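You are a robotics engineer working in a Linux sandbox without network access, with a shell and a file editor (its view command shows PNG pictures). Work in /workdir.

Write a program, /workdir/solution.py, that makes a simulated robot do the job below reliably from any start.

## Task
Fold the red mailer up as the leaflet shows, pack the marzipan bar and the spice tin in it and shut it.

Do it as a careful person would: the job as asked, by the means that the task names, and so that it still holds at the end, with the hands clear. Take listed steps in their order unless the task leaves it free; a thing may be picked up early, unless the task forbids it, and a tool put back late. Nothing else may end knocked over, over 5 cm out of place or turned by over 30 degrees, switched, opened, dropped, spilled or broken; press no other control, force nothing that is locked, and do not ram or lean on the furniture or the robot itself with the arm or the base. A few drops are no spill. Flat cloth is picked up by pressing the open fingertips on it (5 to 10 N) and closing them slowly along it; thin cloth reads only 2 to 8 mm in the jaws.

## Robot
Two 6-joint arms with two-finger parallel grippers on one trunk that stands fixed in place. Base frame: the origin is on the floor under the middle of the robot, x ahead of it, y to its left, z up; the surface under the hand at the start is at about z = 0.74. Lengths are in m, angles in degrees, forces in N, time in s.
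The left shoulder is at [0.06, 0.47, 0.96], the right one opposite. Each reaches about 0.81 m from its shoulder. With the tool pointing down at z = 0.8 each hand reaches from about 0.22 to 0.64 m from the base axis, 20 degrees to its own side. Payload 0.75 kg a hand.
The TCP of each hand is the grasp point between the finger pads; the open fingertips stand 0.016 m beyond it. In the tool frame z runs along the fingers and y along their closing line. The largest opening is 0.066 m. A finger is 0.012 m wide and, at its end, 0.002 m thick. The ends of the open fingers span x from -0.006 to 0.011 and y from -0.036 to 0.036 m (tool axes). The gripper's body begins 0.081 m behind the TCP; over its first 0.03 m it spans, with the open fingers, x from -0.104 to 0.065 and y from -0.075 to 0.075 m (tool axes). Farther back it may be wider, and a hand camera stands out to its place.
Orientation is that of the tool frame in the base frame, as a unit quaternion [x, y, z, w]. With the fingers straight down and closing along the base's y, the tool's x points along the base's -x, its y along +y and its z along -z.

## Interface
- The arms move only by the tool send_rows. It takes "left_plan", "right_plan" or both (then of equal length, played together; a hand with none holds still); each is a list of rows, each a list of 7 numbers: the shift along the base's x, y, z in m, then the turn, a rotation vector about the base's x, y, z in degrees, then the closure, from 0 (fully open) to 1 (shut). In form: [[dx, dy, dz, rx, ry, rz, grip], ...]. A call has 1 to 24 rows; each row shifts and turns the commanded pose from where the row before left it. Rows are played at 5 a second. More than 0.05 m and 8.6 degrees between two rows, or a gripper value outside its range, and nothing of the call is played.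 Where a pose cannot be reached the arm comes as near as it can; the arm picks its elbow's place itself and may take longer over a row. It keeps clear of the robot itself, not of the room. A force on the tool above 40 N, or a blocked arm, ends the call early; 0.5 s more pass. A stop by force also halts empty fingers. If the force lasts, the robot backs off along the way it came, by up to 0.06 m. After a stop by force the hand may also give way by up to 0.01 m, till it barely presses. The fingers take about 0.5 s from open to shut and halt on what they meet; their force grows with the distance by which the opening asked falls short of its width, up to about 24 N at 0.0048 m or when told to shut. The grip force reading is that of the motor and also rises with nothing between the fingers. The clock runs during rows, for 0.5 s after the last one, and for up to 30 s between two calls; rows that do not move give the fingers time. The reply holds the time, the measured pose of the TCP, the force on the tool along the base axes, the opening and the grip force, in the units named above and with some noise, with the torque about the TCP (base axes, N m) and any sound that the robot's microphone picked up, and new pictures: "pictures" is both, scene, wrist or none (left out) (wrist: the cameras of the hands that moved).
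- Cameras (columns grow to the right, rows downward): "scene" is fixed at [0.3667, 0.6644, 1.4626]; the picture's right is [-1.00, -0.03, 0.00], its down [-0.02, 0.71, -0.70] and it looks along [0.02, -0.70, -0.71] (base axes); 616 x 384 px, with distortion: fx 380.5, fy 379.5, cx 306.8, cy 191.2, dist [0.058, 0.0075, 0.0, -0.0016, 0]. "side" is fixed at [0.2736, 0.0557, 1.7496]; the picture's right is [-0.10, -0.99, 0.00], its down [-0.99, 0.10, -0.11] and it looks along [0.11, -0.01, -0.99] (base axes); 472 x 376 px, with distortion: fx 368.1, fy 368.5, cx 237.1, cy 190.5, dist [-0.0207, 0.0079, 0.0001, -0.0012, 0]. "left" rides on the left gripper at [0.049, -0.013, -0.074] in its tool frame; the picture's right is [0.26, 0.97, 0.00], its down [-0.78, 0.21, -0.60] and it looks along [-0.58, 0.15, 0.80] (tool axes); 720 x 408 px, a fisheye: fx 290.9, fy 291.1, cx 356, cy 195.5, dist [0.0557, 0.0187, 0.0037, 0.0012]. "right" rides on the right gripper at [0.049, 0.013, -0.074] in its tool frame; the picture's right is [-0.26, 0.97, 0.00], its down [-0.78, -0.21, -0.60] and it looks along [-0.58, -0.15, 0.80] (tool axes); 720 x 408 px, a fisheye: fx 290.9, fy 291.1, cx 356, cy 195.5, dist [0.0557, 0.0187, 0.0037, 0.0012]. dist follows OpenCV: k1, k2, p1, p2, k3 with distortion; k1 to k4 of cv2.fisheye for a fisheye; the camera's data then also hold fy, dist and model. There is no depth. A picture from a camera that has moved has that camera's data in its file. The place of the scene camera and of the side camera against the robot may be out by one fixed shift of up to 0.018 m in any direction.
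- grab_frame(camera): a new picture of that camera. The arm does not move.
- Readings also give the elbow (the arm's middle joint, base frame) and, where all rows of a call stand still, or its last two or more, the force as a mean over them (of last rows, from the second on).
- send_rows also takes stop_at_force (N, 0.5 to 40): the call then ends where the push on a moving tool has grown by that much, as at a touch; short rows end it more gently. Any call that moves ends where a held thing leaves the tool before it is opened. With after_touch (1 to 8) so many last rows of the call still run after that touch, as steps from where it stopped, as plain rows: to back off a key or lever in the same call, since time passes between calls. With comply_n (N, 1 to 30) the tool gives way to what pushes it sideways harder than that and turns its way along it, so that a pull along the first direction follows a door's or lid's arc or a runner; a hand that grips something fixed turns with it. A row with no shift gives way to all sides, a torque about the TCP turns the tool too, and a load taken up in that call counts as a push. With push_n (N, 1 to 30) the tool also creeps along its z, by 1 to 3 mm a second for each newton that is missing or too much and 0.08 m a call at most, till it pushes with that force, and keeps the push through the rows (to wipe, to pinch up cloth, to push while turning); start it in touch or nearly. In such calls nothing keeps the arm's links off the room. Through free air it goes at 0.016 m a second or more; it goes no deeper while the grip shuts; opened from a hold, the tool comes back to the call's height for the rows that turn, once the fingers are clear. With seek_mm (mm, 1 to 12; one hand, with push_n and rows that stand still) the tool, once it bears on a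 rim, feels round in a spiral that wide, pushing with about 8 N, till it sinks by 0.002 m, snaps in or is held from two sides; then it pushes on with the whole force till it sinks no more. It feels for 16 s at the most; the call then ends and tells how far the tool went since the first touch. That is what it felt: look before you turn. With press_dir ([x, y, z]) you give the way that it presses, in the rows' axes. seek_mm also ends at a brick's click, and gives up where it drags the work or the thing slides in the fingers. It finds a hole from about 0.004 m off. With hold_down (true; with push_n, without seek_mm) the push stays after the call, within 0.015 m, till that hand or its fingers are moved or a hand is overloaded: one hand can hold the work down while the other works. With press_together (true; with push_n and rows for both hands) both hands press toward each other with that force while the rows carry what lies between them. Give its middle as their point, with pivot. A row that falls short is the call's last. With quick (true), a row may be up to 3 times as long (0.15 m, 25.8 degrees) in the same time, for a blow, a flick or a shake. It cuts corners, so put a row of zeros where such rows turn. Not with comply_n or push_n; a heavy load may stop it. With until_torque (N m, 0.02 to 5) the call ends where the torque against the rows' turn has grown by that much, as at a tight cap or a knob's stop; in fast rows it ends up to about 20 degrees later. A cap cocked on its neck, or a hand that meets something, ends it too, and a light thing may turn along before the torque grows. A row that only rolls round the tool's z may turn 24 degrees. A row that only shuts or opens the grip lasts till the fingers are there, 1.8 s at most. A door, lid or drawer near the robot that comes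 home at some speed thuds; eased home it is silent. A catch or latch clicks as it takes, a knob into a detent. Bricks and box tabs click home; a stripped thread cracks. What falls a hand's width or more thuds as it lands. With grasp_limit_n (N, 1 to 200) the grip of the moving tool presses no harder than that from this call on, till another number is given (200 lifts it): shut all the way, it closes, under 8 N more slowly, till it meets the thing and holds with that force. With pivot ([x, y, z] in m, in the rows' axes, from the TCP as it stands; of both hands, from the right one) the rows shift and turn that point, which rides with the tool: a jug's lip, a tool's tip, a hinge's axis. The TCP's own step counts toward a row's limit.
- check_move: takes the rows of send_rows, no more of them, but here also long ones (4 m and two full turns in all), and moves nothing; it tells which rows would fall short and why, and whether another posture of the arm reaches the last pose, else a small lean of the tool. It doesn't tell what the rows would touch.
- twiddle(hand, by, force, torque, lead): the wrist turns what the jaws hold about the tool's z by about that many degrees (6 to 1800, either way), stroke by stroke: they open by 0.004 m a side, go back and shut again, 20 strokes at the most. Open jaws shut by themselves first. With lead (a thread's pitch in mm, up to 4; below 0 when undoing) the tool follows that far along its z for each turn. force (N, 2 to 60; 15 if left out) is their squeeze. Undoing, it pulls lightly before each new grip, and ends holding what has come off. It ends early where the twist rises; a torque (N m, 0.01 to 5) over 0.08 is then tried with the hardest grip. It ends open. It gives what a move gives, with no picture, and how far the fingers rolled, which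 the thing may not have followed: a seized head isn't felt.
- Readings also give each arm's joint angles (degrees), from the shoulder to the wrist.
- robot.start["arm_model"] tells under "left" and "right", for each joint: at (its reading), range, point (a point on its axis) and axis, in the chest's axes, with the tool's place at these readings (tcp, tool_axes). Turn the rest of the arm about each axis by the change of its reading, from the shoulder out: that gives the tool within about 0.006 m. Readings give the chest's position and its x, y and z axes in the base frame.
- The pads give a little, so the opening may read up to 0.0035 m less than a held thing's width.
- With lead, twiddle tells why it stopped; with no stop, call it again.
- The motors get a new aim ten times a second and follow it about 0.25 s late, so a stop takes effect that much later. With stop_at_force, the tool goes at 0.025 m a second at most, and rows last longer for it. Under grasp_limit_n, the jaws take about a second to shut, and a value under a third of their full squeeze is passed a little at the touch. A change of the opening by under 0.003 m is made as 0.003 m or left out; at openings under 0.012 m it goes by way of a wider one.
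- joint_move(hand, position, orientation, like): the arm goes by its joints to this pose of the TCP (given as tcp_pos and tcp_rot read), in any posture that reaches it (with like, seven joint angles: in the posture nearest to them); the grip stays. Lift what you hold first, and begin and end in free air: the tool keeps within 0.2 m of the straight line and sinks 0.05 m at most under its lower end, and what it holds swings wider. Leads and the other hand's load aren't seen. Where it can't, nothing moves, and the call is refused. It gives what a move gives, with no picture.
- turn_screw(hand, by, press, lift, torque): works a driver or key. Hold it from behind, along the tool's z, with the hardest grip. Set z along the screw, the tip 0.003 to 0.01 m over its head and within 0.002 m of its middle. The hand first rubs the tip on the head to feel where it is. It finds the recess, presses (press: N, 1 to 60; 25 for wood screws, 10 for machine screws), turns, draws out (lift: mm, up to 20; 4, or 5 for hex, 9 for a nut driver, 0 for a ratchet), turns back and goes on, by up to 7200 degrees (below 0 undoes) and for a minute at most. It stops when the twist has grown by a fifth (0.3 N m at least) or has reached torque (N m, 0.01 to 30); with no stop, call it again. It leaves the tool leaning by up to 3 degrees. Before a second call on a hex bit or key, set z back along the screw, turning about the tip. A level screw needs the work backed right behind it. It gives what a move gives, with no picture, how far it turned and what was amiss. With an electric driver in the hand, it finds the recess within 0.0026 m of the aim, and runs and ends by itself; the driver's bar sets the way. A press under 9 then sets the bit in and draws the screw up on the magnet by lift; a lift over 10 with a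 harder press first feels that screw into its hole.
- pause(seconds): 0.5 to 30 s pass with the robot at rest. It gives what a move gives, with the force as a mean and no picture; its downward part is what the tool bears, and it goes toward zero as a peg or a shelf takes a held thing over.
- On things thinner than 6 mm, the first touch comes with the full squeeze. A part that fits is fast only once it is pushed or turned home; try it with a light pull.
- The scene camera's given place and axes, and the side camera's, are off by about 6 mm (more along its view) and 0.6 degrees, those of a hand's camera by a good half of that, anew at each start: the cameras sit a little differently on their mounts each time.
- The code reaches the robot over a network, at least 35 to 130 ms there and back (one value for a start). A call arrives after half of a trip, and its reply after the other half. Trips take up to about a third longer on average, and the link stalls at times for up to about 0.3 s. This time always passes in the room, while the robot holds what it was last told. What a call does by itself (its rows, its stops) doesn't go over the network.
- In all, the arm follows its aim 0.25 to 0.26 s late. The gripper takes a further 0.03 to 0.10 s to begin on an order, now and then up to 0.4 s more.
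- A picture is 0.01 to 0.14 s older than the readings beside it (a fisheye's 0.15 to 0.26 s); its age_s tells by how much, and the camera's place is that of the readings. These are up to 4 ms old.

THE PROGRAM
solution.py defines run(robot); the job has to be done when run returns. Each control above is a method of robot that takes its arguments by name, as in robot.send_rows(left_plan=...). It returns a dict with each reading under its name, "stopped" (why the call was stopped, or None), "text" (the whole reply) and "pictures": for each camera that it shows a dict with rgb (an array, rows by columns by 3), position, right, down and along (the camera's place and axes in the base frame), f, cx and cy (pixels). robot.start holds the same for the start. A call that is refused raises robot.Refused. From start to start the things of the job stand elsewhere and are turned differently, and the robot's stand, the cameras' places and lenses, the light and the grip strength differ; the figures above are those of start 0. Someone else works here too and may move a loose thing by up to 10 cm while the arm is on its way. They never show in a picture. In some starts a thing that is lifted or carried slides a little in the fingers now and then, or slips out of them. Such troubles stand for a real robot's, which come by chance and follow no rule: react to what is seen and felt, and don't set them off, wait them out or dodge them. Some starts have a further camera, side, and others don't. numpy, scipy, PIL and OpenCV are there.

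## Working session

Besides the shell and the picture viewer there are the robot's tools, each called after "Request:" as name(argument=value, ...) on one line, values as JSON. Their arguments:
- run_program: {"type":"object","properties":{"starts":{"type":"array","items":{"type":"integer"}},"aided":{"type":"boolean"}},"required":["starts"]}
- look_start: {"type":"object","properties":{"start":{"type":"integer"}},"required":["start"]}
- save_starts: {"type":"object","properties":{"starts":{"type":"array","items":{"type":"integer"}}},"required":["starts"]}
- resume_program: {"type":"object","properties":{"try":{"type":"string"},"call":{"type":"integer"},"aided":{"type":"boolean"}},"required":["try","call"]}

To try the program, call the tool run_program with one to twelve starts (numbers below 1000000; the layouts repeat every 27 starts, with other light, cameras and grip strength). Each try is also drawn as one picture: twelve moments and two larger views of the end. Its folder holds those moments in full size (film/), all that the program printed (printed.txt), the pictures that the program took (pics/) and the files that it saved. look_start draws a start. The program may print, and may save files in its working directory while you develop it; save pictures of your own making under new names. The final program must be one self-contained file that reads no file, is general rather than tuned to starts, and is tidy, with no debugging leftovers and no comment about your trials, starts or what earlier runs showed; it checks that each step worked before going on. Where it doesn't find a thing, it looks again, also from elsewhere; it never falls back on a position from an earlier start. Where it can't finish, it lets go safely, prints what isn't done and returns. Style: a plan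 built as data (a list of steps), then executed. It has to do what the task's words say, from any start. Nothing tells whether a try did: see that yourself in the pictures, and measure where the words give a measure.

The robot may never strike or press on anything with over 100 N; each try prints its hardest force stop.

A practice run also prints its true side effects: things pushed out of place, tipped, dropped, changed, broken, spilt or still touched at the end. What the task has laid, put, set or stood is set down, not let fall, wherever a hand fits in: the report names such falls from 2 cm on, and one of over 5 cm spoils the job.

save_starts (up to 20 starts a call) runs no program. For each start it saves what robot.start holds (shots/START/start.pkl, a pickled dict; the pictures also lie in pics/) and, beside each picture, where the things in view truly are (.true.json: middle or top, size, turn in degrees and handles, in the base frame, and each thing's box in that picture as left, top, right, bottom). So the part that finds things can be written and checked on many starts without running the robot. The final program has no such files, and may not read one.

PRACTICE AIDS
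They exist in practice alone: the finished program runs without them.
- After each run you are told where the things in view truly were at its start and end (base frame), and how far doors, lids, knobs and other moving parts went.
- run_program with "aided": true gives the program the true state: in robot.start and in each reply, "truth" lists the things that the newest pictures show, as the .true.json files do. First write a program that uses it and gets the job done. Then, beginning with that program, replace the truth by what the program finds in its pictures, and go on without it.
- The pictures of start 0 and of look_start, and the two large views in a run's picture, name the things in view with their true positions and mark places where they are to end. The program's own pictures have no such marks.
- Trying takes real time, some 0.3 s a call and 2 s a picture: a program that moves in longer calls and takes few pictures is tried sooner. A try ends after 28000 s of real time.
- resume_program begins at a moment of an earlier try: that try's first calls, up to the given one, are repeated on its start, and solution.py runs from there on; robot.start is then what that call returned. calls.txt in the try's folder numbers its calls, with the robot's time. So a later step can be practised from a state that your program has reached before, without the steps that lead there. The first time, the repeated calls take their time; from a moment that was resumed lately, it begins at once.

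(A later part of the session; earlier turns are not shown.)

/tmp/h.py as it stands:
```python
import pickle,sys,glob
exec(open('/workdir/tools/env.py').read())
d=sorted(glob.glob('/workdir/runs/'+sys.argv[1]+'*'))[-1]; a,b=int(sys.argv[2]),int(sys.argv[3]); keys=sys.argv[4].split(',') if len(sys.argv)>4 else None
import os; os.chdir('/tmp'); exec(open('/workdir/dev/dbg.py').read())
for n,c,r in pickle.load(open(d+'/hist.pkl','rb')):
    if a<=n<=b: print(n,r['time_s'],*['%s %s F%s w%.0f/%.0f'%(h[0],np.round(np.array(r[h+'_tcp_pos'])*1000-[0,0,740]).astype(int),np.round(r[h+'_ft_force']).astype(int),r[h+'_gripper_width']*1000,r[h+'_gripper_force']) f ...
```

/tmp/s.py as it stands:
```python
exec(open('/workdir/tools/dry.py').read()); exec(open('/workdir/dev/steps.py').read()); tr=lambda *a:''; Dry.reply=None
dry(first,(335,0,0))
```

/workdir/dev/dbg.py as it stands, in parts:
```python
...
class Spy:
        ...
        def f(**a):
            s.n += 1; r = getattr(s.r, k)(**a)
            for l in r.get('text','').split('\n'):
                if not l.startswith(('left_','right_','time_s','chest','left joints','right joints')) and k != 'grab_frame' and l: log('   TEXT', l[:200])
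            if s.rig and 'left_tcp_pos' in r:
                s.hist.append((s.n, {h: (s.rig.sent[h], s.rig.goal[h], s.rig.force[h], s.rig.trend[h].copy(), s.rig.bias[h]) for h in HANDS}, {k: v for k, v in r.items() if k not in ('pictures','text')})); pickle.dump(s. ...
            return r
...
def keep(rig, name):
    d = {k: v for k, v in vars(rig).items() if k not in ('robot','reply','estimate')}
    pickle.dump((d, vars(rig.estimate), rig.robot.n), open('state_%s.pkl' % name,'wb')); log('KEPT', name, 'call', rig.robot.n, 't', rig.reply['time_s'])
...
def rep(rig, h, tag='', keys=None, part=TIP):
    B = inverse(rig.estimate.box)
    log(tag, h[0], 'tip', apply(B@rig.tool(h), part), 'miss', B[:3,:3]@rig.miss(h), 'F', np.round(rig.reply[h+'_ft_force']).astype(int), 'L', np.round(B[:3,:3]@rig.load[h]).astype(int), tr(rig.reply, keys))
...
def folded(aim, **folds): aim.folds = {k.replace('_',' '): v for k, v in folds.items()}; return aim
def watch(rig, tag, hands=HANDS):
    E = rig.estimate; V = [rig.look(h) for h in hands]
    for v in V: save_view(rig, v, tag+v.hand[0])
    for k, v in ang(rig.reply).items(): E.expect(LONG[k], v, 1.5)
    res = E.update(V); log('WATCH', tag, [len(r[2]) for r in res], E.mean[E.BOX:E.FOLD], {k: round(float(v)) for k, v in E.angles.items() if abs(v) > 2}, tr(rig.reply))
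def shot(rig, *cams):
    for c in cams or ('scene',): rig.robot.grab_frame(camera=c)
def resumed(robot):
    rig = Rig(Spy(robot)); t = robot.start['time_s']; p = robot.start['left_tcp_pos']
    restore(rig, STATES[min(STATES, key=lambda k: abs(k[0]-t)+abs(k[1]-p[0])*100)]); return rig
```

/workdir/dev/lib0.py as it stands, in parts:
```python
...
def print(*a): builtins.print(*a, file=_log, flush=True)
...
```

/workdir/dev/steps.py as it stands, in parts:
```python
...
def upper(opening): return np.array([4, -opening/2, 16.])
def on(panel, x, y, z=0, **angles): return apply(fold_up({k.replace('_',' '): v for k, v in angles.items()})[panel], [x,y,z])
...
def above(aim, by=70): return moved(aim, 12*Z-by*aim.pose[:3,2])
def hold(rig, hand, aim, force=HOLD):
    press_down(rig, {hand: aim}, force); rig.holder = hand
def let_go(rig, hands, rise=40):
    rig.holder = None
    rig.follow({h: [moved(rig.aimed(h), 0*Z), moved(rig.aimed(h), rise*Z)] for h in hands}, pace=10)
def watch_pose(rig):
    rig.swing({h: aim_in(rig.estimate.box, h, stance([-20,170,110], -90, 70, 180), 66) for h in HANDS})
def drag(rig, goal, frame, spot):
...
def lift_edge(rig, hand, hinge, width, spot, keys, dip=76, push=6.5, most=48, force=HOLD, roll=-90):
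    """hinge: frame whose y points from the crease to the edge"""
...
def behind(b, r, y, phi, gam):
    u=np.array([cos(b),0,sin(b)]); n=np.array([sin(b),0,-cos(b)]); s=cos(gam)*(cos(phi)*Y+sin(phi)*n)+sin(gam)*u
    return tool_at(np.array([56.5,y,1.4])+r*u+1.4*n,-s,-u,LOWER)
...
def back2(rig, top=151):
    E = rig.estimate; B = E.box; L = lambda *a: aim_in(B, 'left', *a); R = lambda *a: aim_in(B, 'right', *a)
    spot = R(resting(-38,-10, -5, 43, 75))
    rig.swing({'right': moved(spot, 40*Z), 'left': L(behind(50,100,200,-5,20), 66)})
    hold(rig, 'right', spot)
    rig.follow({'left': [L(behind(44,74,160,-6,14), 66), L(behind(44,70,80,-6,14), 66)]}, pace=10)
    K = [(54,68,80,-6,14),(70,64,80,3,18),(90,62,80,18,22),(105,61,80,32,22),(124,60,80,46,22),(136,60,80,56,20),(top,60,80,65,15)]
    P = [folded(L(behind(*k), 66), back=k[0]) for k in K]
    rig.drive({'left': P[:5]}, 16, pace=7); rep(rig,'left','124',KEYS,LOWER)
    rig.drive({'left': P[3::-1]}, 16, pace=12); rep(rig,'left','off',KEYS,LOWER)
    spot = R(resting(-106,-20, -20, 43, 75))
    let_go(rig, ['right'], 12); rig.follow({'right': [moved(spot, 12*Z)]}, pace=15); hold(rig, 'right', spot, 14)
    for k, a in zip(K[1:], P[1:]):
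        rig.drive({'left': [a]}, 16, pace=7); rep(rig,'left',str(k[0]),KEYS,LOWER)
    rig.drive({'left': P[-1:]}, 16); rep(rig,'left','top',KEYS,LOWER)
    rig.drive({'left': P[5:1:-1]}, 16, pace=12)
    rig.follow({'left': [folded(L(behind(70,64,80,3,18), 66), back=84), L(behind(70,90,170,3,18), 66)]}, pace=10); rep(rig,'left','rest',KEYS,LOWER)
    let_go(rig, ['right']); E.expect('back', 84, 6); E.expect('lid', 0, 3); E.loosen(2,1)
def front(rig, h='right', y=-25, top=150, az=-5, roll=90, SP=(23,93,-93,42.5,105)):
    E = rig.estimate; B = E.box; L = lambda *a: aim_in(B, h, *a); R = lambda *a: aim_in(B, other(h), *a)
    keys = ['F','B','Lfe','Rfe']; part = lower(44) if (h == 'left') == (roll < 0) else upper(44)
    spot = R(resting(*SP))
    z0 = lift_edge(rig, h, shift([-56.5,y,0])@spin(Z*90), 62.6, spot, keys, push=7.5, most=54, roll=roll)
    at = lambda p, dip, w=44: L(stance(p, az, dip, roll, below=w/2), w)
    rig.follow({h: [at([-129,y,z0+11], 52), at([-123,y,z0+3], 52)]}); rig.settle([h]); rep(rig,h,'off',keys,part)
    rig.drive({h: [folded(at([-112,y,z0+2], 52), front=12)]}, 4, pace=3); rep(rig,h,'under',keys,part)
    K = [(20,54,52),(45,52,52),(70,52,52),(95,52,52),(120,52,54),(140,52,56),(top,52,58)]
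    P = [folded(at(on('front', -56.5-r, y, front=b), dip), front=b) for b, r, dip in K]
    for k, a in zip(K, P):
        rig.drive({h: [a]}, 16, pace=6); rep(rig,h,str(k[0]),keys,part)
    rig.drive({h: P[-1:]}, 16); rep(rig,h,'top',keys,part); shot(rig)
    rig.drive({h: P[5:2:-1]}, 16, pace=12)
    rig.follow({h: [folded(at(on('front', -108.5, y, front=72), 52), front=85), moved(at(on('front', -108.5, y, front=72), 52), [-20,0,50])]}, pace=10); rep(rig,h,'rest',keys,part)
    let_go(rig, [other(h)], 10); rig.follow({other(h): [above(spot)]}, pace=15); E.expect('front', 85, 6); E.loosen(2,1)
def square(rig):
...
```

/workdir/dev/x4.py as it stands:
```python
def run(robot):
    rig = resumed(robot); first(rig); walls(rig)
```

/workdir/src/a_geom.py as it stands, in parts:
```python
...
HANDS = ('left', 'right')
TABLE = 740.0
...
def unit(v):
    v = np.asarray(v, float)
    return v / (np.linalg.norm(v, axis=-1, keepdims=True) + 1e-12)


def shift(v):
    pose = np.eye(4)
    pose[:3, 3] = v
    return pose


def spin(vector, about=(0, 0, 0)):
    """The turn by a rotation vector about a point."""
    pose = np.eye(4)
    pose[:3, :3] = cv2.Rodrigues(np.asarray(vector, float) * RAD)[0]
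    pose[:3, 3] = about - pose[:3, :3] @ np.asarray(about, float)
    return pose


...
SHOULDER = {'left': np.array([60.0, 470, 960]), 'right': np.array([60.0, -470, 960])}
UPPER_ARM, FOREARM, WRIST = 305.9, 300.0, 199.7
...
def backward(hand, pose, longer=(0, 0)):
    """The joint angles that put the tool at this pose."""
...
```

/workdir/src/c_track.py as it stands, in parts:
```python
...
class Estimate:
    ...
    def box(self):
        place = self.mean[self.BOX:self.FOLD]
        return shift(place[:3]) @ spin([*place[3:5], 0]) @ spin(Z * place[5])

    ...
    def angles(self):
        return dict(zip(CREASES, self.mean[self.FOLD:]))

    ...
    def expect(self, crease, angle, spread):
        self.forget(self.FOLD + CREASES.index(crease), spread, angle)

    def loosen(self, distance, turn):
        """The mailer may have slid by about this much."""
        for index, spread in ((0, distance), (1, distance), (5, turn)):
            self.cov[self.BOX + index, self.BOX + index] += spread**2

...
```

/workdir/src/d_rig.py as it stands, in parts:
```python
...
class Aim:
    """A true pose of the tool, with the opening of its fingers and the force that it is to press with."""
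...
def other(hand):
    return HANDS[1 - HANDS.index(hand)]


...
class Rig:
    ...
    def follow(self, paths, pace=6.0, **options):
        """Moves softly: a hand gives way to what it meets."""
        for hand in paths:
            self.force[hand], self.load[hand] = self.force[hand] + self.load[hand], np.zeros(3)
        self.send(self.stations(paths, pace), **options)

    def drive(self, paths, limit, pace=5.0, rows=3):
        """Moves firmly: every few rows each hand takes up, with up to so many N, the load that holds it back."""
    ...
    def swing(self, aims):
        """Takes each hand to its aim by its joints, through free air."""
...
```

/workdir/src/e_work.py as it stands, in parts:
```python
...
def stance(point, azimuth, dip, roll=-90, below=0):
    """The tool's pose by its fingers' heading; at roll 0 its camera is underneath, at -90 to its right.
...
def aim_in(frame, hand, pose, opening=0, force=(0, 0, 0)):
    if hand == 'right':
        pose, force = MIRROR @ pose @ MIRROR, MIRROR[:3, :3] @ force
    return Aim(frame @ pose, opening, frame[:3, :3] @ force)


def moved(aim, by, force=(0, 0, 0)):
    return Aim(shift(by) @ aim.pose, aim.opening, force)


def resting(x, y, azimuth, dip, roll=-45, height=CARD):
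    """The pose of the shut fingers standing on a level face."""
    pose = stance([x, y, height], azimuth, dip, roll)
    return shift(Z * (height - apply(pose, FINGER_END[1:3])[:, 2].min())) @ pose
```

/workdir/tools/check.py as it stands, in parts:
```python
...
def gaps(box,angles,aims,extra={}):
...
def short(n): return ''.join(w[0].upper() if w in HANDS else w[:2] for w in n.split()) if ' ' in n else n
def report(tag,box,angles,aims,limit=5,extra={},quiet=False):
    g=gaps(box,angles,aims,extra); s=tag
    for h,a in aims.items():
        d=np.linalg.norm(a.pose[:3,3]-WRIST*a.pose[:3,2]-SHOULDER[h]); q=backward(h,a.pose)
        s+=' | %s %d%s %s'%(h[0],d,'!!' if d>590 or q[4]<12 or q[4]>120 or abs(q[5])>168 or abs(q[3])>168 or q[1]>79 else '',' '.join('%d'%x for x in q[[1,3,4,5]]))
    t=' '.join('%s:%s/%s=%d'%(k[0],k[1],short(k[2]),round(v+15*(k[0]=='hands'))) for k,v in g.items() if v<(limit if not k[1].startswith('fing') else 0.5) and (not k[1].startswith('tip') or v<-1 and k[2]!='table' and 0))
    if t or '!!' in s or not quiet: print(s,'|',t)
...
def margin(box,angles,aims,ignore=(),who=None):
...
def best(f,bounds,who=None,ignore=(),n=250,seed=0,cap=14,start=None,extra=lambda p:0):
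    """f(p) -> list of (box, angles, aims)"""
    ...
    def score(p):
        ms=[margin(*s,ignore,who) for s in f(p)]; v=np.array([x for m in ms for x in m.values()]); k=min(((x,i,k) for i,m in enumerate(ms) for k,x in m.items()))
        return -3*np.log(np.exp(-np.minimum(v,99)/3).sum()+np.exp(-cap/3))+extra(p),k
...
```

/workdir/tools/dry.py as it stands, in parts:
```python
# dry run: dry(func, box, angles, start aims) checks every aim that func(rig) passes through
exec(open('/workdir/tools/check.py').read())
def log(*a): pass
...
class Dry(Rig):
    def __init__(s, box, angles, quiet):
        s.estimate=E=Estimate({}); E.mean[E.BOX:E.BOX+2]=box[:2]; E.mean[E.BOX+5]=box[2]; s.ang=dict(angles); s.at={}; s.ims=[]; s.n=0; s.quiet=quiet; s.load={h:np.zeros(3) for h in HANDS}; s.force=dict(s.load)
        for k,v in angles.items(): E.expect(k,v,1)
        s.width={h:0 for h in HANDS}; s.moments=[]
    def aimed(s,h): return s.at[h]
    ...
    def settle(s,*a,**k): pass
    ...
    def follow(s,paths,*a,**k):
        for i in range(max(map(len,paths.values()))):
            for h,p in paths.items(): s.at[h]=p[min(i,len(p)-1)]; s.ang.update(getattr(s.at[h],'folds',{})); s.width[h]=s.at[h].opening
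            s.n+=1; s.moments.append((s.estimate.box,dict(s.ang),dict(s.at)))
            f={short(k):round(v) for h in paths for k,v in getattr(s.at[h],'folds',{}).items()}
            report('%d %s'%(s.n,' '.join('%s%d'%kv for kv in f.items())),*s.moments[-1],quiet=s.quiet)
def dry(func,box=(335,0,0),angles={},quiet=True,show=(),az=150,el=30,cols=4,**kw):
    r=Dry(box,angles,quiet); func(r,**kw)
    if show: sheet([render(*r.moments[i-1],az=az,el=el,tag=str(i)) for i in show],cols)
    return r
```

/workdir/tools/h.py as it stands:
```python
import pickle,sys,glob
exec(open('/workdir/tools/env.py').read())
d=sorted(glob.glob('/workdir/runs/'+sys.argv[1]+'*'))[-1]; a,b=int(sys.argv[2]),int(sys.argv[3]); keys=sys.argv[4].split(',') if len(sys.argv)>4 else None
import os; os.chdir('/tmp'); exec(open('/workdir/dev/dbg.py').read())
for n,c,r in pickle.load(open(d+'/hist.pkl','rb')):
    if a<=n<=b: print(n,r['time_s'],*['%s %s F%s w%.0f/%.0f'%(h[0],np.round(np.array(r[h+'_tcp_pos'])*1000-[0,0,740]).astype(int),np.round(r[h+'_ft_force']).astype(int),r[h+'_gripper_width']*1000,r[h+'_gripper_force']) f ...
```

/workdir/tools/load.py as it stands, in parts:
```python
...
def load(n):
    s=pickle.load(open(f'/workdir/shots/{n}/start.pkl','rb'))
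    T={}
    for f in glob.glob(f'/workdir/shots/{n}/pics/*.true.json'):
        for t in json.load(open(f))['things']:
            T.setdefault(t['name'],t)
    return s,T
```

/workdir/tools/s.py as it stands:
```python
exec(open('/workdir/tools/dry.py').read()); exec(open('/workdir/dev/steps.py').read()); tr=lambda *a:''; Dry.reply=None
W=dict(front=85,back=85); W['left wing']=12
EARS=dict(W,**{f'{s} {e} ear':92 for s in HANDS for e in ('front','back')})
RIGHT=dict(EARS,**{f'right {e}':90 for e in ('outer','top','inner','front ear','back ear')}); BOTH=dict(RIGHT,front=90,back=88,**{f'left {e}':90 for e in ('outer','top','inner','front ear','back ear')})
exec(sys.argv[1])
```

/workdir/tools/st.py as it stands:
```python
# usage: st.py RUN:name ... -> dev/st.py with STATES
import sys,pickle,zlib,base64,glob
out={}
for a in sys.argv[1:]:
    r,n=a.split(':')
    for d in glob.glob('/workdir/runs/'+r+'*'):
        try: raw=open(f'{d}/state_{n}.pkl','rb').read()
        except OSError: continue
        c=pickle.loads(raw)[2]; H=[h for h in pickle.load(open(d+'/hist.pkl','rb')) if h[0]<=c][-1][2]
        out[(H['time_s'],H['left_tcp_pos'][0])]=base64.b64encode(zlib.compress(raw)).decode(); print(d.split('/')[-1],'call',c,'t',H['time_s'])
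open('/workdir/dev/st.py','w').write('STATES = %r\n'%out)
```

```bash
cd /workdir
cat > /tmp/a.py <<'E'
B=shift([470,0,740])@spin(Z*15)
def pusher(b,dip,h,y=-15): return aim_in(B,h,stance(on('front',-108.5,y,front=b),-5,dip,90,22),44)
h='right'; W=dict(W,back=78)
for r in (60,120,-60,-120,0,160):
    best(lambda p:[(B,dict(W,front=b,left_front_ear=-7),{other(h):aim_in(B,other(h),resting(*p)),h:pusher(b,d,h)}) for b,d in ((144,56),)]+[(B,dict(W,front=0),{other(h):moved(aim_in(B,other(h),resting(*p)),12*Z)})],[(5,30),(70,82),(-130,-60),(42,60),(r,r)],who=other(h),n=120,ignore=['left outer'])
E
time python3 tools/s.py "exec(open('/tmp/a.py').read())"
```

```text
[12, 82, -111, 45, 60] -7.6 -3.1 (0, ('left', 'joints', ''))
[30, 80, -84, 42, 120] -1.2 2.8 (1, ('l', 'eye', 'left wing'))
[23, 79, -86, 42, -60] -4.4 -1.0 (0, ('l', 'd405', 'left wing'))
[22, 82, -66, 42, -120] -3.4 -1.2 (0, ('l', 'fing+', 'left front ear'))
[29, 76, -81, 42, 0] -1.4 0.2 (1, ('l', 'rail', 'left wing'))
[14, 82, -98, 48, 160] -1.4 3.6 (0, ('hands', '', ''))
real	0m34.792s
user	0m34.859s
sys	0m0.035s
```

```bash
cd /workdir; python3 - <<'E'
s=open('dev/steps.py').read()
s=s.replace("SP=(23,93,-93,42.5,105)","SP=(28,80,-85,42.5,120)").replace("top=150, az=-5","top=147, az=-5").replace("y=-25, top","y=-18, top").replace("push=7.5, most=54","push=5.5, most=42, force=15")
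s=s.replace("E.expect('front', 85, 6)","E.expect('front', 78, 6)").replace("E.expect('back', 84, 6)","E.expect('back', 78, 6)").replace("back=84","back=78").replace("front=85","front=78").replace("front=72","front=64").replace("behind(70,64,80,3,18)","behind(64,64,80,0,18)").replace("behind(70,90,170,3,18)","behind(64,90,170,0,18)")
s+='''
CENTRE = (-8,28,-80,66,120)
def ear(rig, h, which, top=158):
    E = rig.estimate; B = E.box; L = lambda *a: aim_in(B, h, *a); name = 'left %s ear' % which; own = '%s %s ear' % (h, which)
    keys = ['F','B',h[0].upper()+'fe',h[0].upper()+'be']; s = 1 if which == 'back' else -1; wall = E.angles[which]
    def at(psi, turn, dip, lean=0, d=38, r=22, off=1.5):
        p = on(name, s*(56.5+r), 95+d, -off, **{which: wall+lean, name: psi})
        return folded(L(stance(p, -90+s*turn, dip, 90)), **{own: psi, which: wall+lean})
    start = at(0,-8,42,0,36,22,16)
    rig.swing({h: above(start, 60)}); rig.follow({h: [start]}, pace=12)
    K = [(20,-8,42,4),(55,-2,42,4),(90,8,44,0),(120,22,48,-3),(142,32,52,-5),(top,38,55,-6)]
    for k in K:
        rig.drive({h: [at(*k)]}, 8, pace=6); rep(rig,h,own+str(k[0]),keys)
    rig.drive({h: [at(*K[-1])]}, 8); rep(rig,h,'top',keys)
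    out = at(80,8,50,0,38,26); out.folds[own] = 92
    rig.follow({h: [at(*K[3]), out, moved(out, B[:3,:3]@[0,(30 if h == 'left' else -30),40])]}, pace=10); rep(rig,h,'rest',keys)
    E.expect(own, 92, 8)
def ears(rig, order=('back','front')):
    E = rig.estimate
    for h in HANDS[::-1]:
        spot = aim_in(E.box, other(h), resting(*CENTRE))
        rig.swing({other(h): above(spot, 90), h: aim_in(E.box, h, stance([0,190,90], -90, 45, 90))}); hold(rig, other(h), spot, 13)
        for which in order: ear(rig, h, which)
        shot(rig)
        let_go(rig, [other(h)], 10); rig.follow({other(h): [above(spot, 90)]}, pace=15); E.loosen(2,1)
        watch_pose(rig); watch(rig, 'ears'+h); keep(rig, 'ears'+h)
def to_c(rig):
    drag(rig, shift([400,0,TABLE]), rig.estimate.box, resting(0,132, -90, 55, 120)); watch_pose(rig); watch(rig, 'C'); keep(rig, 'C')
'''
s=s.replace("stance([-20,170,110], -90, 70, 180)","stance([-25,190,125], -90, 68, 180)")
open('dev/steps.py','w').write(s)
s=open('tools/s.py').read()
s=s.replace("W=dict(front=85,back=85)","W=dict(front=77,back=77)")
open('tools/s.py','w').write(s)
E
cat > tools/d.sh <<'E'
cd /workdir; python3 tools/s.py "$1" | cut -c1-190 | awk -F'|' '{if ($NF!=p || /!!/ || NF<3) print; p=$NF}' | head -${2:-50}
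E
bash tools/d.sh "dry(ears,(400,0,0),W)"; echo; bash tools/d.sh "dry(ears,(400,0,0),W,order=('front','back'))"
```

```text
1  | l 448!! 38 -21 38 168 | r 360 33 69 45 146 | 
2  | l 472!! 52 -24 31 170 | r 360 33 69 45 146 | 
3  | l 473!! 53 -24 30 170 | r 360 33 69 45 146 | 
4  | l 473!! 54 -25 30 171 | r 360 33 69 45 146 | 
5  | l 473!! 54 -25 30 171 | r 360 33 69 45 146 | 
6  | l 473!! 54 -25 30 171 | r 360 33 69 45 146 | 
7  | l 473!! 54 -25 30 171 | r 360 33 69 45 146 | 
8  | l 473!! 54 -25 30 171 | r 360 33 69 45 146 | 
9  | l 473!! 54 -25 30 171 | r 463 50 59 58 151 | 
10 Rbaea0 back77 | l 473!! 54 -25 30 171 | r 475 59 64 52 148 | r:fing-/Rbaea=-1
11 Rbaea20 back81 | l 473!! 54 -25 30 171 | r 448 54 68 50 144 | r:fing+/Rbaea=-1 r:fing-/Rbaea=-1
12 Rbaea55 back81 | l 473!! 54 -25 30 171 | r 421 51 77 43 142 | r:fing-/Rbaea=-1
13 Rbaea90 back77 | l 473!! 54 -25 30 171 | r 405 48 87 32 144 | 
14 Rbaea120 back74 | l 473!! 54 -25 30 171 | r 406 46 92 18 155 | 
15 Rbaea142 back72 | l 473!! 54 -25 30 171 | r 423!! 47 65 9 -166 | 
16 Rbaea158 back71 | l 473!! 54 -25 30 171 | r 440!! 49 21 9 -116 | 
17 Rbaea158 back71 | l 473!! 54 -25 30 171 | r 440!! 49 21 9 -116 | 
18 Rbaea120 back74 | l 473!! 54 -25 30 171 | r 406 46 92 18 155 | 
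19 Rbaea92 back77 | l 473!! 54 -25 30 171 | r 412 46 71 30 160 | 
20  | l 473!! 54 -25 30 171 | r 397 38 65 33 164 | 
21  | l 473!! 54 -25 30 171 | r 266 28 104 36 121 | 
22 Rfrea0 front77 | l 473!! 54 -25 30 171 | r 302 41 119 36 111 | r:d405/platform=-3
23 Rfrea20 front81 | l 473!! 54 -25 30 171 | r 323 42 110 35 118 | r:fing+/Rfrea=-1 r:fing-/Rfrea=-1
24 Rfrea55 front81 | l 473!! 54 -25 30 171 | r 358 44 95 37 128 | r:fing-/Rfrea=0
25 Rfrea90 front77 | l 473!! 54 -25 30 171 | r 400 47 77 41 141 | 
26 Rfrea120 front74 | l 473!! 54 -25 30 171 | r 443 51 58 49 150 | 
27 Rfrea142 front72 | l 473!! 54 -25 30 171 | r 468 53 48 54 154 | 
28 Rfrea158 front71 | l 473!! 54 -25 30 171 | r 478 54 43 57 155 | 
29 Rfrea158 front71 | l 473!! 54 -25 30 171 | r 478 54 43 57 155 | 
30 Rfrea120 front74 | l 473!! 54 -25 30 171 | r 443 51 58 49 150 | 
31 Rfrea92 front77 | l 473!! 54 -25 30 171 | r 400 44 67 38 151 | 
32  | l 473!! 54 -25 30 171 | r 384 37 61 42 155 | 
33  | l 473!! 54 -25 30 171 | r 384 37 61 42 155 | 
34  | l 472!! 52 -24 31 170 | r 384 37 61 42 155 | 
35  | l 448!! 38 -21 38 168 | r 384 37 61 42 155 | 
37  | l 360 33 -69 45 -146 | r 448!! 38 21 38 -168 | 
38  | l 360 33 -69 45 -146 | r 472!! 52 24 31 -170 | r:base+/Rfrea=2
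39  | l 360 33 -69 45 -146 | r 473!! 53 24 30 -170 | r:base+/Rfrea=0
40  | l 360 33 -69 45 -146 | r 473!! 54 25 30 -171 | r:base+/Rfrea=-1
41  | l 360 33 -69 45 -146 | r 473!! 54 25 30 -171 | r:base+/Rfrea=-1
42  | l 360 33 -69 45 -146 | r 473!! 54 25 30 -171 | r:base+/Rfrea=-1
43  | l 360 33 -69 45 -146 | r 473!! 54 25 30 -171 | r:base+/Rfrea=-1
44  | l 360 33 -69 45 -146 | r 473!! 54 25 30 -171 | r:base+/Rfrea=-1
45  | l 463 50 -59 58 -151 | r 473!! 54 25 30 -171 | r:base+/Rfrea=-1
46 Lbaea0 back77 | l 475 59 -64 52 -148 | r 473!! 54 25 30 -171 | l:fing+/Lbaea=-1 r:base+/Rfrea=-1
47 Lbaea20 back81 | l 448 54 -68 50 -144 | r 473!! 54 25 30 -171 | l:fing+/Lbaea=-1 l:fing-/Lbaea=-1 r:base+/Rfrea=-1
48 Lbaea55 back81 | l 421 51 -77 43 -142 | r 473!! 54 25 30 -171 | l:fing+/Lbaea=-1 r:base+/Rfrea=-1
49 Lbaea90 back77 | l 405 48 -87 32 -144 | r 473!! 54 25 30 -171 | r:base+/Rfrea=-1
50 Lbaea120 back74 | l 406 46 -92 18 -155 | r 473!! 54 25 30 -171 | r:base+/Rfrea=-1
51 Lbaea142 back72 | l 423!! 47 -65 9 166 | r 473!! 54 25 30 -171 | r:base+/Rfrea=-1

1  | l 448!! 38 -21 38 168 | r 360 33 69 45 146 | 
2  | l 472!! 52 -24 31 170 | r 360 33 69 45 146 | 
3  | l 473!! 53 -24 30 170 | r 360 33 69 45 146 | 
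4  | l 473!! 54 -25 30 171 | r 360 33 69 45 146 | 
5  | l 473!! 54 -25 30 171 | r 360 33 69 45 146 | 
6  | l 473!! 54 -25 30 171 | r 360 33 69 45 146 | 
7  | l 473!! 54 -25 30 171 | r 360 33 69 45 146 | 
8  | l 473!! 54 -25 30 171 | r 360 33 69 45 146 | 
9  | l 473!! 54 -25 30 171 | r 266 28 104 36 121 | 
10 Rfrea0 front77 | l 473!! 54 -25 30 171 | r 302 41 119 36 111 | r:d405/platform=-3
11 Rfrea20 front81 | l 473!! 54 -25 30 171 | r 323 42 110 35 118 | r:fing+/Rfrea=-1 r:fing-/Rfrea=-1
12 Rfrea55 front81 | l 473!! 54 -25 30 171 | r 358 44 95 37 128 | r:fing-/Rfrea=0
13 Rfrea90 front77 | l 473!! 54 -25 30 171 | r 400 47 77 41 141 | 
14 Rfrea120 front74 | l 473!! 54 -25 30 171 | r 443 51 58 49 150 | 
15 Rfrea142 front72 | l 473!! 54 -25 30 171 | r 468 53 48 54 154 | 
16 Rfrea158 front71 | l 473!! 54 -25 30 171 | r 478 54 43 57 155 | 
17 Rfrea158 front71 | l 473!! 54 -25 30 171 | r 478 54 43 57 155 | 
18 Rfrea120 front74 | l 473!! 54 -25 30 171 | r 443 51 58 49 150 | 
19 Rfrea92 front77 | l 473!! 54 -25 30 171 | r 400 44 67 38 151 | 
20  | l 473!! 54 -25 30 171 | r 384 37 61 42 155 | 
21  | l 473!! 54 -25 30 171 | r 463 50 59 58 151 | 
22 Rbaea0 back77 | l 473!! 54 -25 30 171 | r 475 59 64 52 148 | r:fing-/Rbaea=-1
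23 Rbaea20 back81 | l 473!! 54 -25 30 171 | r 448 54 68 50 144 | r:fing+/Rbaea=-1 r:fing-/Rbaea=-1
24 Rbaea55 back81 | l 473!! 54 -25 30 171 | r 421 51 77 43 142 | r:fing-/Rbaea=-1
25 Rbaea90 back77 | l 473!! 54 -25 30 171 | r 405 48 87 32 144 | 
26 Rbaea120 back74 | l 473!! 54 -25 30 171 | r 406 46 92 18 155 | 
27 Rbaea142 back72 | l 473!! 54 -25 30 171 | r 423!! 47 65 9 -166 | 
28 Rbaea158 back71 | l 473!! 54 -25 30 171 | r 440!! 49 21 9 -116 | 
29 Rbaea158 back71 | l 473!! 54 -25 30 171 | r 440!! 49 21 9 -116 | 
30 Rbaea120 back74 | l 473!! 54 -25 30 171 | r 406 46 92 18 155 | 
31 Rbaea92 back77 | l 473!! 54 -25 30 171 | r 412 46 71 30 160 | 
32  | l 473!! 54 -25 30 171 | r 397 38 65 33 164 | 
33  | l 473!! 54 -25 30 171 | r 397 38 65 33 164 | 
34  | l 472!! 52 -24 31 170 | r 397 38 65 33 164 | 
35  | l 448!! 38 -21 38 168 | r 397 38 65 33 164 | 
37  | l 360 33 -69 45 -146 | r 448!! 38 21 38 -168 | 
38  | l 360 33 -69 45 -146 | r 472!! 52 24 31 -170 | r:base+/Rfrea=2
39  | l 360 33 -69 45 -146 | r 473!! 53 24 30 -170 | r:base+/Rfrea=0
40  | l 360 33 -69 45 -146 | r 473!! 54 25 30 -171 | r:base+/Rfrea=-1
41  | l 360 33 -69 45 -146 | r 473!! 54 25 30 -171 | r:base+/Rfrea=-1
42  | l 360 33 -69 45 -146 | r 473!! 54 25 30 -171 | r:base+/Rfrea=-1
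43  | l 360 33 -69 45 -146 | r 473!! 54 25 30 -171 | r:base+/Rfrea=-1
44  | l 360 33 -69 45 -146 | r 473!! 54 25 30 -171 | r:base+/Rfrea=-1
45  | l 266 28 -104 36 -121 | r 473!! 54 25 30 -171 | r:base+/Rfrea=-1
46 Lfrea0 front77 | l 302 41 -119 36 -111 | r 473!! 54 25 30 -171 | l:d405/platform=-3 r:base+/Rfrea=-1
47 Lfrea20 front81 | l 323 42 -110 35 -118 | r 473!! 54 25 30 -171 | l:fing+/Lfrea=-1 l:fing-/Lfrea=-1 r:base+/Rfrea=-1
48 Lfrea55 front81 | l 358 44 -95 37 -128 | r 473!! 54 25 30 -171 | l:fing+/Lfrea=0 r:base+/Rfrea=-1
49 Lfrea90 front77 | l 400 47 -77 41 -141 | r 473!! 54 25 30 -171 | r:base+/Rfrea=-1
50 Lfrea120 front74 | l 443 51 -58 49 -150 | r 473!! 54 25 30 -171 | r:base+/Rfrea=-1
51 Lfrea142 front72 | l 468 53 -48 54 -154 | r 473!! 54 25 30 -171 | r:base+/Rfrea=-1
```

```bash
cd /workdir; python3 - <<'E'
s=open('dev/steps.py').read()
s=s.replace("start = at(0,-8,42,0,36,22,16)","start = at(0,-6 if s > 0 else 0,42,0,36,22,18)")
s=s.replace("K = [(20,-8,42,4),(55,-2,42,4),(90,8,44,0),(120,22,48,-3),(142,32,52,-5),(top,38,55,-6)]","K = [(25,-4 if s > 0 else 0,42,4),(55,0,42,4),(90,4,42,0),(120,8,42,-3),(142,11,42,-5),(top,14,42,-6)]").replace("out = at(80,8,50,0,38,26)","out = at(76,0,44,0,38,24)").replace("shift([400,0,TABLE])","shift([412,0,TABLE])")
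s+='''
def chain(phi, theta): return {'left outer': phi, 'left top': theta/2, 'left inner': theta/2}
def side(rig, h, tilt=20):
    E = rig.estimate; B = E.box; L = lambda *a: aim_in(B, h, *a); H = h[0].upper()
    keys = ['F','B',H+'o',H+'t',H+'i',H+'fe',H+'be']
    fold = lambda a, phi, theta: folded(a, **{k.replace('left', h): v for k, v in chain(phi, theta).items()})
    spot = aim_in(B, other(h), resting(*CENTRE))
    z0 = lift_edge(rig, h, shift([0,165,0]), 63.1, spot, keys, push=5.5, most=56, force=13)
    shut = lambda p, dip=43: L(stance(p, -90+tilt/2, dip), 0)
    rig.follow({h: [shut([0,250,z0+30]), shut([0,240,z0+10]), shut([0,234,z0+4])]}, pace=8); rig.settle([h]); rep(rig,h,'off',keys)
    rig.drive({h: [fold(shut([0,216,z0+4]), 4, 18)]}, 4, pace=4); rep(rig,h,'under',keys)
    for phi, theta, s, dip in ((12,28,46,43),(28,40,42,40),(44,52,40,37),(52,62,40,35)):
        rig.drive({h: [fold(shut(on('left inner', 0, 168+s, -1.5, **chain(phi, theta)), dip), phi, theta)]}, 8, pace=7); rep(rig,h,'%d %d' % (phi, theta),keys)
    def straddle(phi, theta, r, s, off=0, squeeze=0):
        a, b = on('left outer', 0, 98.3+r, -off, **chain(phi, theta)), on('left inner', 0, 168+s, -0.5, **chain(phi, theta))
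        across = unit(a-b); mid = (a+b)/2
        pose = stance(mid, -90, np.degrees(np.arctan2(across[1], -across[2])))
        return fold(L(spin(-across*tilt, mid)@pose, np.linalg.norm(a-b)-squeeze), phi, theta)
    for k in ((52,62,48,40,22),(62,80,50,43,3),(76,88,50,45),(88,96,48,45),(90,120,40,45),(90,145,28,45),(90,165,20,45)):
        rig.drive({h: [straddle(*k)]}, 8, pace=6); rep(rig,h,str(k[:2]),keys)
    shot(rig); keep(rig, 'roll'+h)
    last = straddle(90,180,18,45); last.opening = 0
    rig.follow({h: [last]*4}, pace=2); rep(rig,h,'pinch w%.1f' % rig.width[h],keys); keep(rig, 'pinch'+h)
    last = moved(last, 0*Z); last.opening = 30
    rig.follow({h: [last]*3}); rep(rig,h,'open',keys)
    rig.follow({h: [above(last, 50)]}, pace=10); rep(rig,h,'away',keys)
    let_go(rig, [other(h)], 10); rig.follow({other(h): [above(spot, 90)]}, pace=15); E.loosen(2,1)
    for k in chain(0,0): E.expect(k.replace('left', h), 90, 3)
'''
open('dev/steps.py','w').write(s)
s=open('tools/dry.py').read()
s=s.replace("            report('%d %s'%(s.n,' '.join('%s%d'%kv for kv in f.items())),*s.moments[-1],quiet=s.quiet)","""            tag='%d%s'%(s.n,''.join('/%d'%v for v in f.values()))
            if not s.quiet: report(tag,*s.moments[-1])
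            for k,v in gaps(*s.moments[-1]).items():
                if v<(-1 if k[1][:3]=='tip' and k[2]=='table' else -9 if k[1][:3]=='tip' else 0.3 if k[1][:3]=='fin' else 10 if k[2] in('platform','leaflet') else 5): s.bad.setdefault('%s:%s/%s'%(k[0],k[1][:4],short(k[2])),[]).append((s.n,v))
            for h,a in s.at.items():
                q=backward(h,a.pose); d=np.linalg.norm(a.pose[:3,3]-WRIST*a.pose[:3,2]-SHOULDER[h])
                for k,v,bad in (('reach',d,d>588),('bend',q[4],q[4]<15 or q[4]>118),('roll4',q[3],abs(q[3])>165),('roll6',q[5],abs(q[5])>165),('shoulder',q[1],q[1]>78)):
                    if bad: s.bad.setdefault(h[0]+':'+k,[]).append((s.n,v))
            s.tags[s.n]=tag""").replace("s.moments=[]","s.moments=[]; s.bad={}; s.tags={}")
s=s.replace("    if show:","""    for k,v in r.bad.items():
        rows=sorted({n for n,_ in v}); runs=[[rows[0]]]
        for n in rows[1:]:
            if n==runs[-1][-1]+1: runs[-1].append(n)
            else: runs.append([n])
        print(k,'%.0f..%.0f'%(min(x for _,x in v),max(x for _,x in v)),' '.join(r.tags[u[0]]+('-'+r.tags[u[-1]] if len(u)>1 else '') for u in runs))
    if show:""")
open('tools/dry.py','w').write(s)
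E
cat > /tmp/a.py <<'E'
r=dry(ears,(412,0,0),W); print()
r1=dry(side,(412,0,0),EARS,h='right',show=(29,31,32,33,34,36,38,39),az=175,el=10); print()
r2=dry(side,(412,0,0),RIGHT,h='left')
S=[(r.moments[i],'left') for i in (12,15)]+[(r.moments[i],'right') for i in (48,51,63)]+[(r1.moments[i],'left') for i in (33,35,38)]+[(r2.moments[i],'right') for i in (34,38)]
for lo,hi in ((-180,-105),(-75,75),(105,180)):
    best(lambda p:[(m[0],m[1],dict(m[2],**{h:aim_in(m[0],h,resting(*p))})) for m,h in S],[(-30,20),(10,60),(-110,-30),(55,80),(lo,hi)],n=80,ignore=[f'{s} {p}' for s in HANDS for p in ('inner','outer','top')]+['left back ear','right back ear'],who='hold') if 0 else 0
pickle.dump([(m[0],m[1],{k:(a.pose,a.opening) for k,a in m[2].items()},h) for m,h in S],open('/tmp/S.pkl','wb'))
E
python3 tools/s.py "exec(open('/tmp/a.py').read())"
```

```text
l:roll6 169..172 1-35
r:fing/Rbaea -1..-1 10/0/77-12/55/81
r:fing/Rfrea -1..0 23/25/81-24/55/81 28/158/71-29/158/71
r:roll6 -172..-169 37-71
r:base/Rfrea -1..2 38-70
l:fing/Lbaea -1..-1 46/0/77-48/55/81
l:fing/Lfrea -1..0 59/25/81-60/55/81 64/158/71-65/158/71

l:roll6 169..172 1-49
l:base/Lfrea -1..2 2-48
r:fing/Rin -1..0 28/12/14/14-29/28/20/20 39/90/90/90-42/90/90/90
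r:bend 11..11 34/76/44/44
hands:/ -8..1 36/90/60/60-45
r:fing/Rfrea -1..-1 39/90/90/90-42/90/90/90
r:fing/Rto -1..-1 39/90/90/90-42/90/90/90
r:fing/Rou -1..-1 39/90/90/90-42/90/90/90

r:roll6 -172..-169 1-49
r:fing/Rin 0..0 2-48
r:base/Rfrea -0..4 2-48
r:base/Rou 1..5 2-48
r:base/Rto -1..0 2-48
r:base/Rin -1..0 2-48
l:fing/Lin -1..0 28/12/14/14-29/28/20/20 39/90/90/90-42/90/90/90
l:bend 11..11 34/76/44/44
hands:/ -7..1 36/90/60/60-45
l:fing/Lou -1..-1 39/90/90/90-42/90/90/90
l:fing/Lto -1..-1 39/90/90/90-42/90/90/90
l:fing/Lfrea -1..-1 39/90/90/90-42/90/90/90
```

View /workdir/out/a.png

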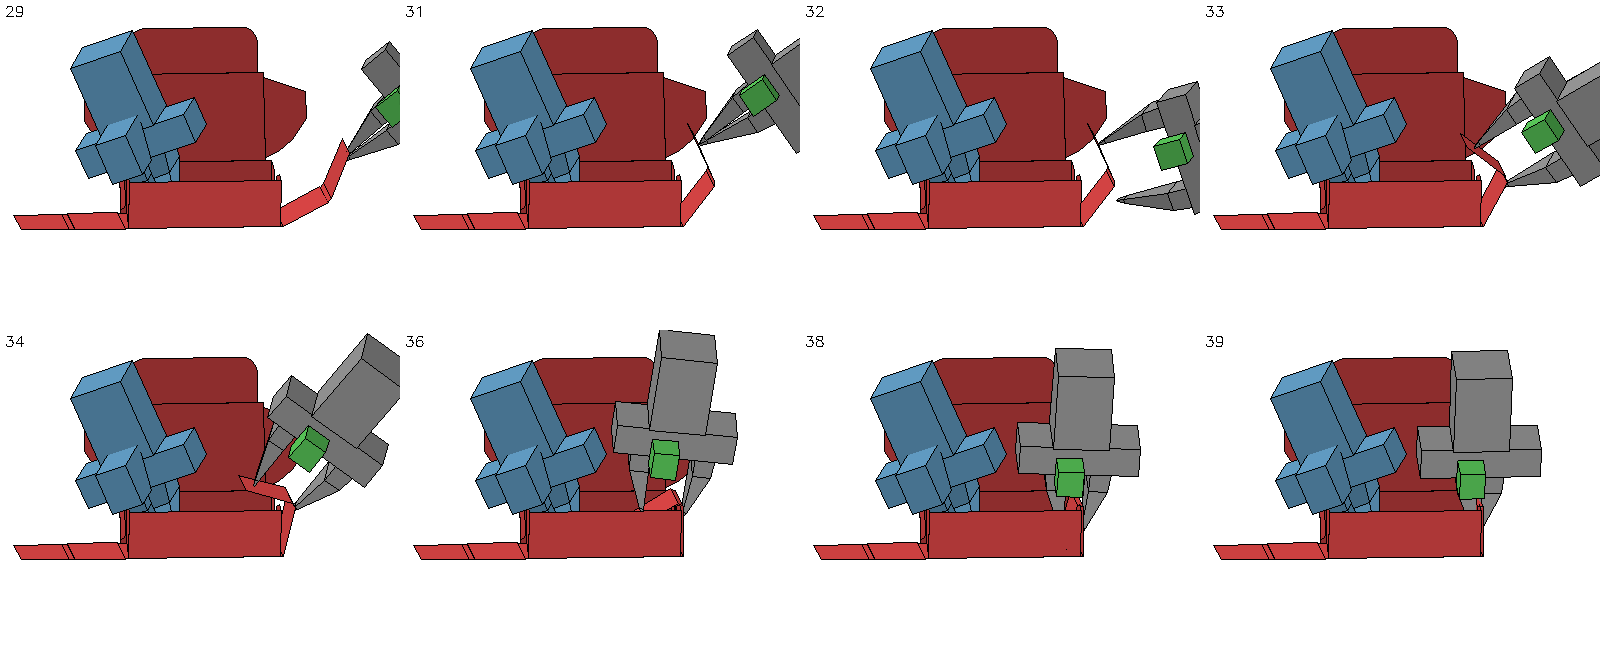

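```bash
cd /workdir; python3 - <<'E'
s=open('tools/check.py').read()
s=s.replace("ms=[margin(*s,ignore,who) for s in f(p)]","ms=[margin(*s[:3],ignore,s[3] if len(s)>3 else who) for s in f(p)]")
open('tools/check.py','w').write(s)
E
cat > /tmp/a.py <<'E'
S=pickle.load(open('/tmp/S.pkl','rb')); S=[S[i] for i in (3,4,6,7,8,9)]
for lo,hi in eval(sys.argv[2]):
    best(lambda p:[(b,a,dict({k:Aim(*v) for k,v in m.items()},**{h:aim_in(b,h,resting(*p))}),h) for b,a,m,h in S],[(-30,35),(0,65),(-110,0),(50,85),(lo,hi)],n=200)
E
(python3 tools/s.py "exec(open('/tmp/a.py').read())" "((-180,-110),(-70,0))" &  python3 tools/s.py "exec(open('/tmp/a.py').read())" "((0,70),(110,180))"; wait)
```

```text
[13, 30, -50, 71, -141] -3.7 2.1 (5, ('hands', '', ''))
[16, 28, -99, 74, -27] -8.9 -1.4 (0, ('r', 'rail', 'lid'))
[6, 29, -74, 69, 70] -6.4 0.1 (5, ('hands', '', ''))
[19, 10, -109, 78, 159] -6.9 -1.4 (0, ('r', 'rail', 'lid'))
```

```bash
cd /workdir; cat > /tmp/a.py <<'E'
S=pickle.load(open('/tmp/S.pkl','rb'))
def worst(scenes,ignore=(),n=7):
    m={}
    for i,s in enumerate(scenes):
        for k,v in margin(*s[:3],ignore,s[3]).items(): m[k]=min(m.get(k,(99,0)),(v,i))
    print('; '.join('%s/%s %.0f@%d'%(k[1],short(k[2]),*v) for k,v in sorted(m.items(),key=lambda t:t[1])[:n]))
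for p in ((13,30,-50,71,-141),(15,25,-45,70,-145),(20,25,-40,68,-150),(10,20,-50,72,-140)):
    worst([(b,a,dict({k:Aim(*v) for k,v in m.items()},**{h:aim_in(b,h,resting(*p))}),h) for b,a,m,h in S])
E
python3 tools/s.py "exec(open('/tmp/a.py').read())"; sed -n '/^def worst/,/print/p' /tmp/a.py >> tools/check.py
```

```text
/ 1@9; base+/Rin 8@8; fing+/Rin 8@8; base-/Rin 9@8; base+/Rto 10@8; fing-/Rin 10@8; fing+/Rto 10@8
/ -3@9; base+/Rin 10@8; fing+/Rin 10@8; rail/front 11@4; d405/Rto 11@8; base+/Rto 11@8; rail/front 11@0
/ 0@9; joints/ 4@0; joints/ 4@2; d405/Rto 7@8; d405/Rou 7@8; d405/Rfrea 7@4; base+/Rin 7@8
/ -10@9; rail/front 12@4; rail/front 13@0; rail/lid 13@0; rail/lid 13@2; rail/Rwi 13@2; d405/Rto 14@8
```

```bash
cd /workdir; python3 - <<'E'
s=open('dev/steps.py').read()
s=s.replace("CENTRE = (-8,28,-80,66,120)","CENTRE = (14,30,-48,71,-143)").replace("def side(rig, h, tilt=20)","def side(rig, h, tilt=10)")
s=s.replace("stance(p, -90+tilt/2, dip), 0)","stance(p, -90+tilt/2, dip, 90), 0)").replace("np.arctan2(across[1], -across[2])))","np.arctan2(across[1], -across[2])), 90)")
s=s.replace("push=5.5, most=56, force=13)","push=5.5, most=56, force=13, roll=90)")
s=s.replace("(90,120,40,45),(90,145,28,45),(90,165,20,45)","(90,120,35,45),(90,145,24,45),(90,165,19,45)").replace("(52,62,48,40,22)","(52,62,56,40,22)")
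open('dev/steps.py','w').write(s)
open('dev/x4.py','w').write('''def run(robot):
    rig = resumed(robot); front(rig); watch_pose(rig); watch(rig, 'walls'); keep(rig, 'walls'); to_c(rig); ears(rig); side(rig, 'right'); watch_pose(rig); watch(rig, 'right'); keep(rig, 'right')
''')
E
python3 tools/s.py "dry(lambda r:(front(r),watch_pose(r),to_c(r),ears(r),side(r,'right'),watch_pose(r),side(r,'left')),(465,0,14),dict(W,front=0))"; python3 tools/st.py 021:back;  bash tools/mk.sh dev/st.py dev/steps.py dev/x4.py
```

```text
l:eye/Lwi 1..4 2-3 41
r:rail/platform 3..9 24-25
r:fing/front -1..-1 28/45
hands:/ -1..1 33/147-34/147 172/90/90/90-178 222/90/90/90-228
r:fing/Rfrea -1..-0 53-58 84/25/82-85/55/82 89/158/72-90/158/72 172/90/90/90-175/90/90/90
r:fing/Rbaea -1..-1 71/0/77-73/55/81
l:fing/Lbaea -1..-1 107/0/77-109/55/81
l:fing/Lfrea -1..-0 120/25/82-121/55/82 125/158/72-126/158/72 222/90/90/90-225/90/90/90
r:fing/Rin -1..-0 161/12/14/14 172/90/90/90-175/90/90/90
r:roll6 167..167 167/76/44/44
r:fing/Rou -1..-1 172/90/90/90-175/90/90/90
r:fing/Rto -1..-1 172/90/90/90-175/90/90/90
l:fing/Lin -1..-0 211/12/14/14 222/90/90/90-225/90/90/90
l:roll6 -167..-167 217/76/44/44
l:fing/Lto -1..-1 222/90/90/90-225/90/90/90
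l:fing/Lou -1..-1 222/90/90/90-225/90/90/90
021_start5 call 114 t 186.2
```

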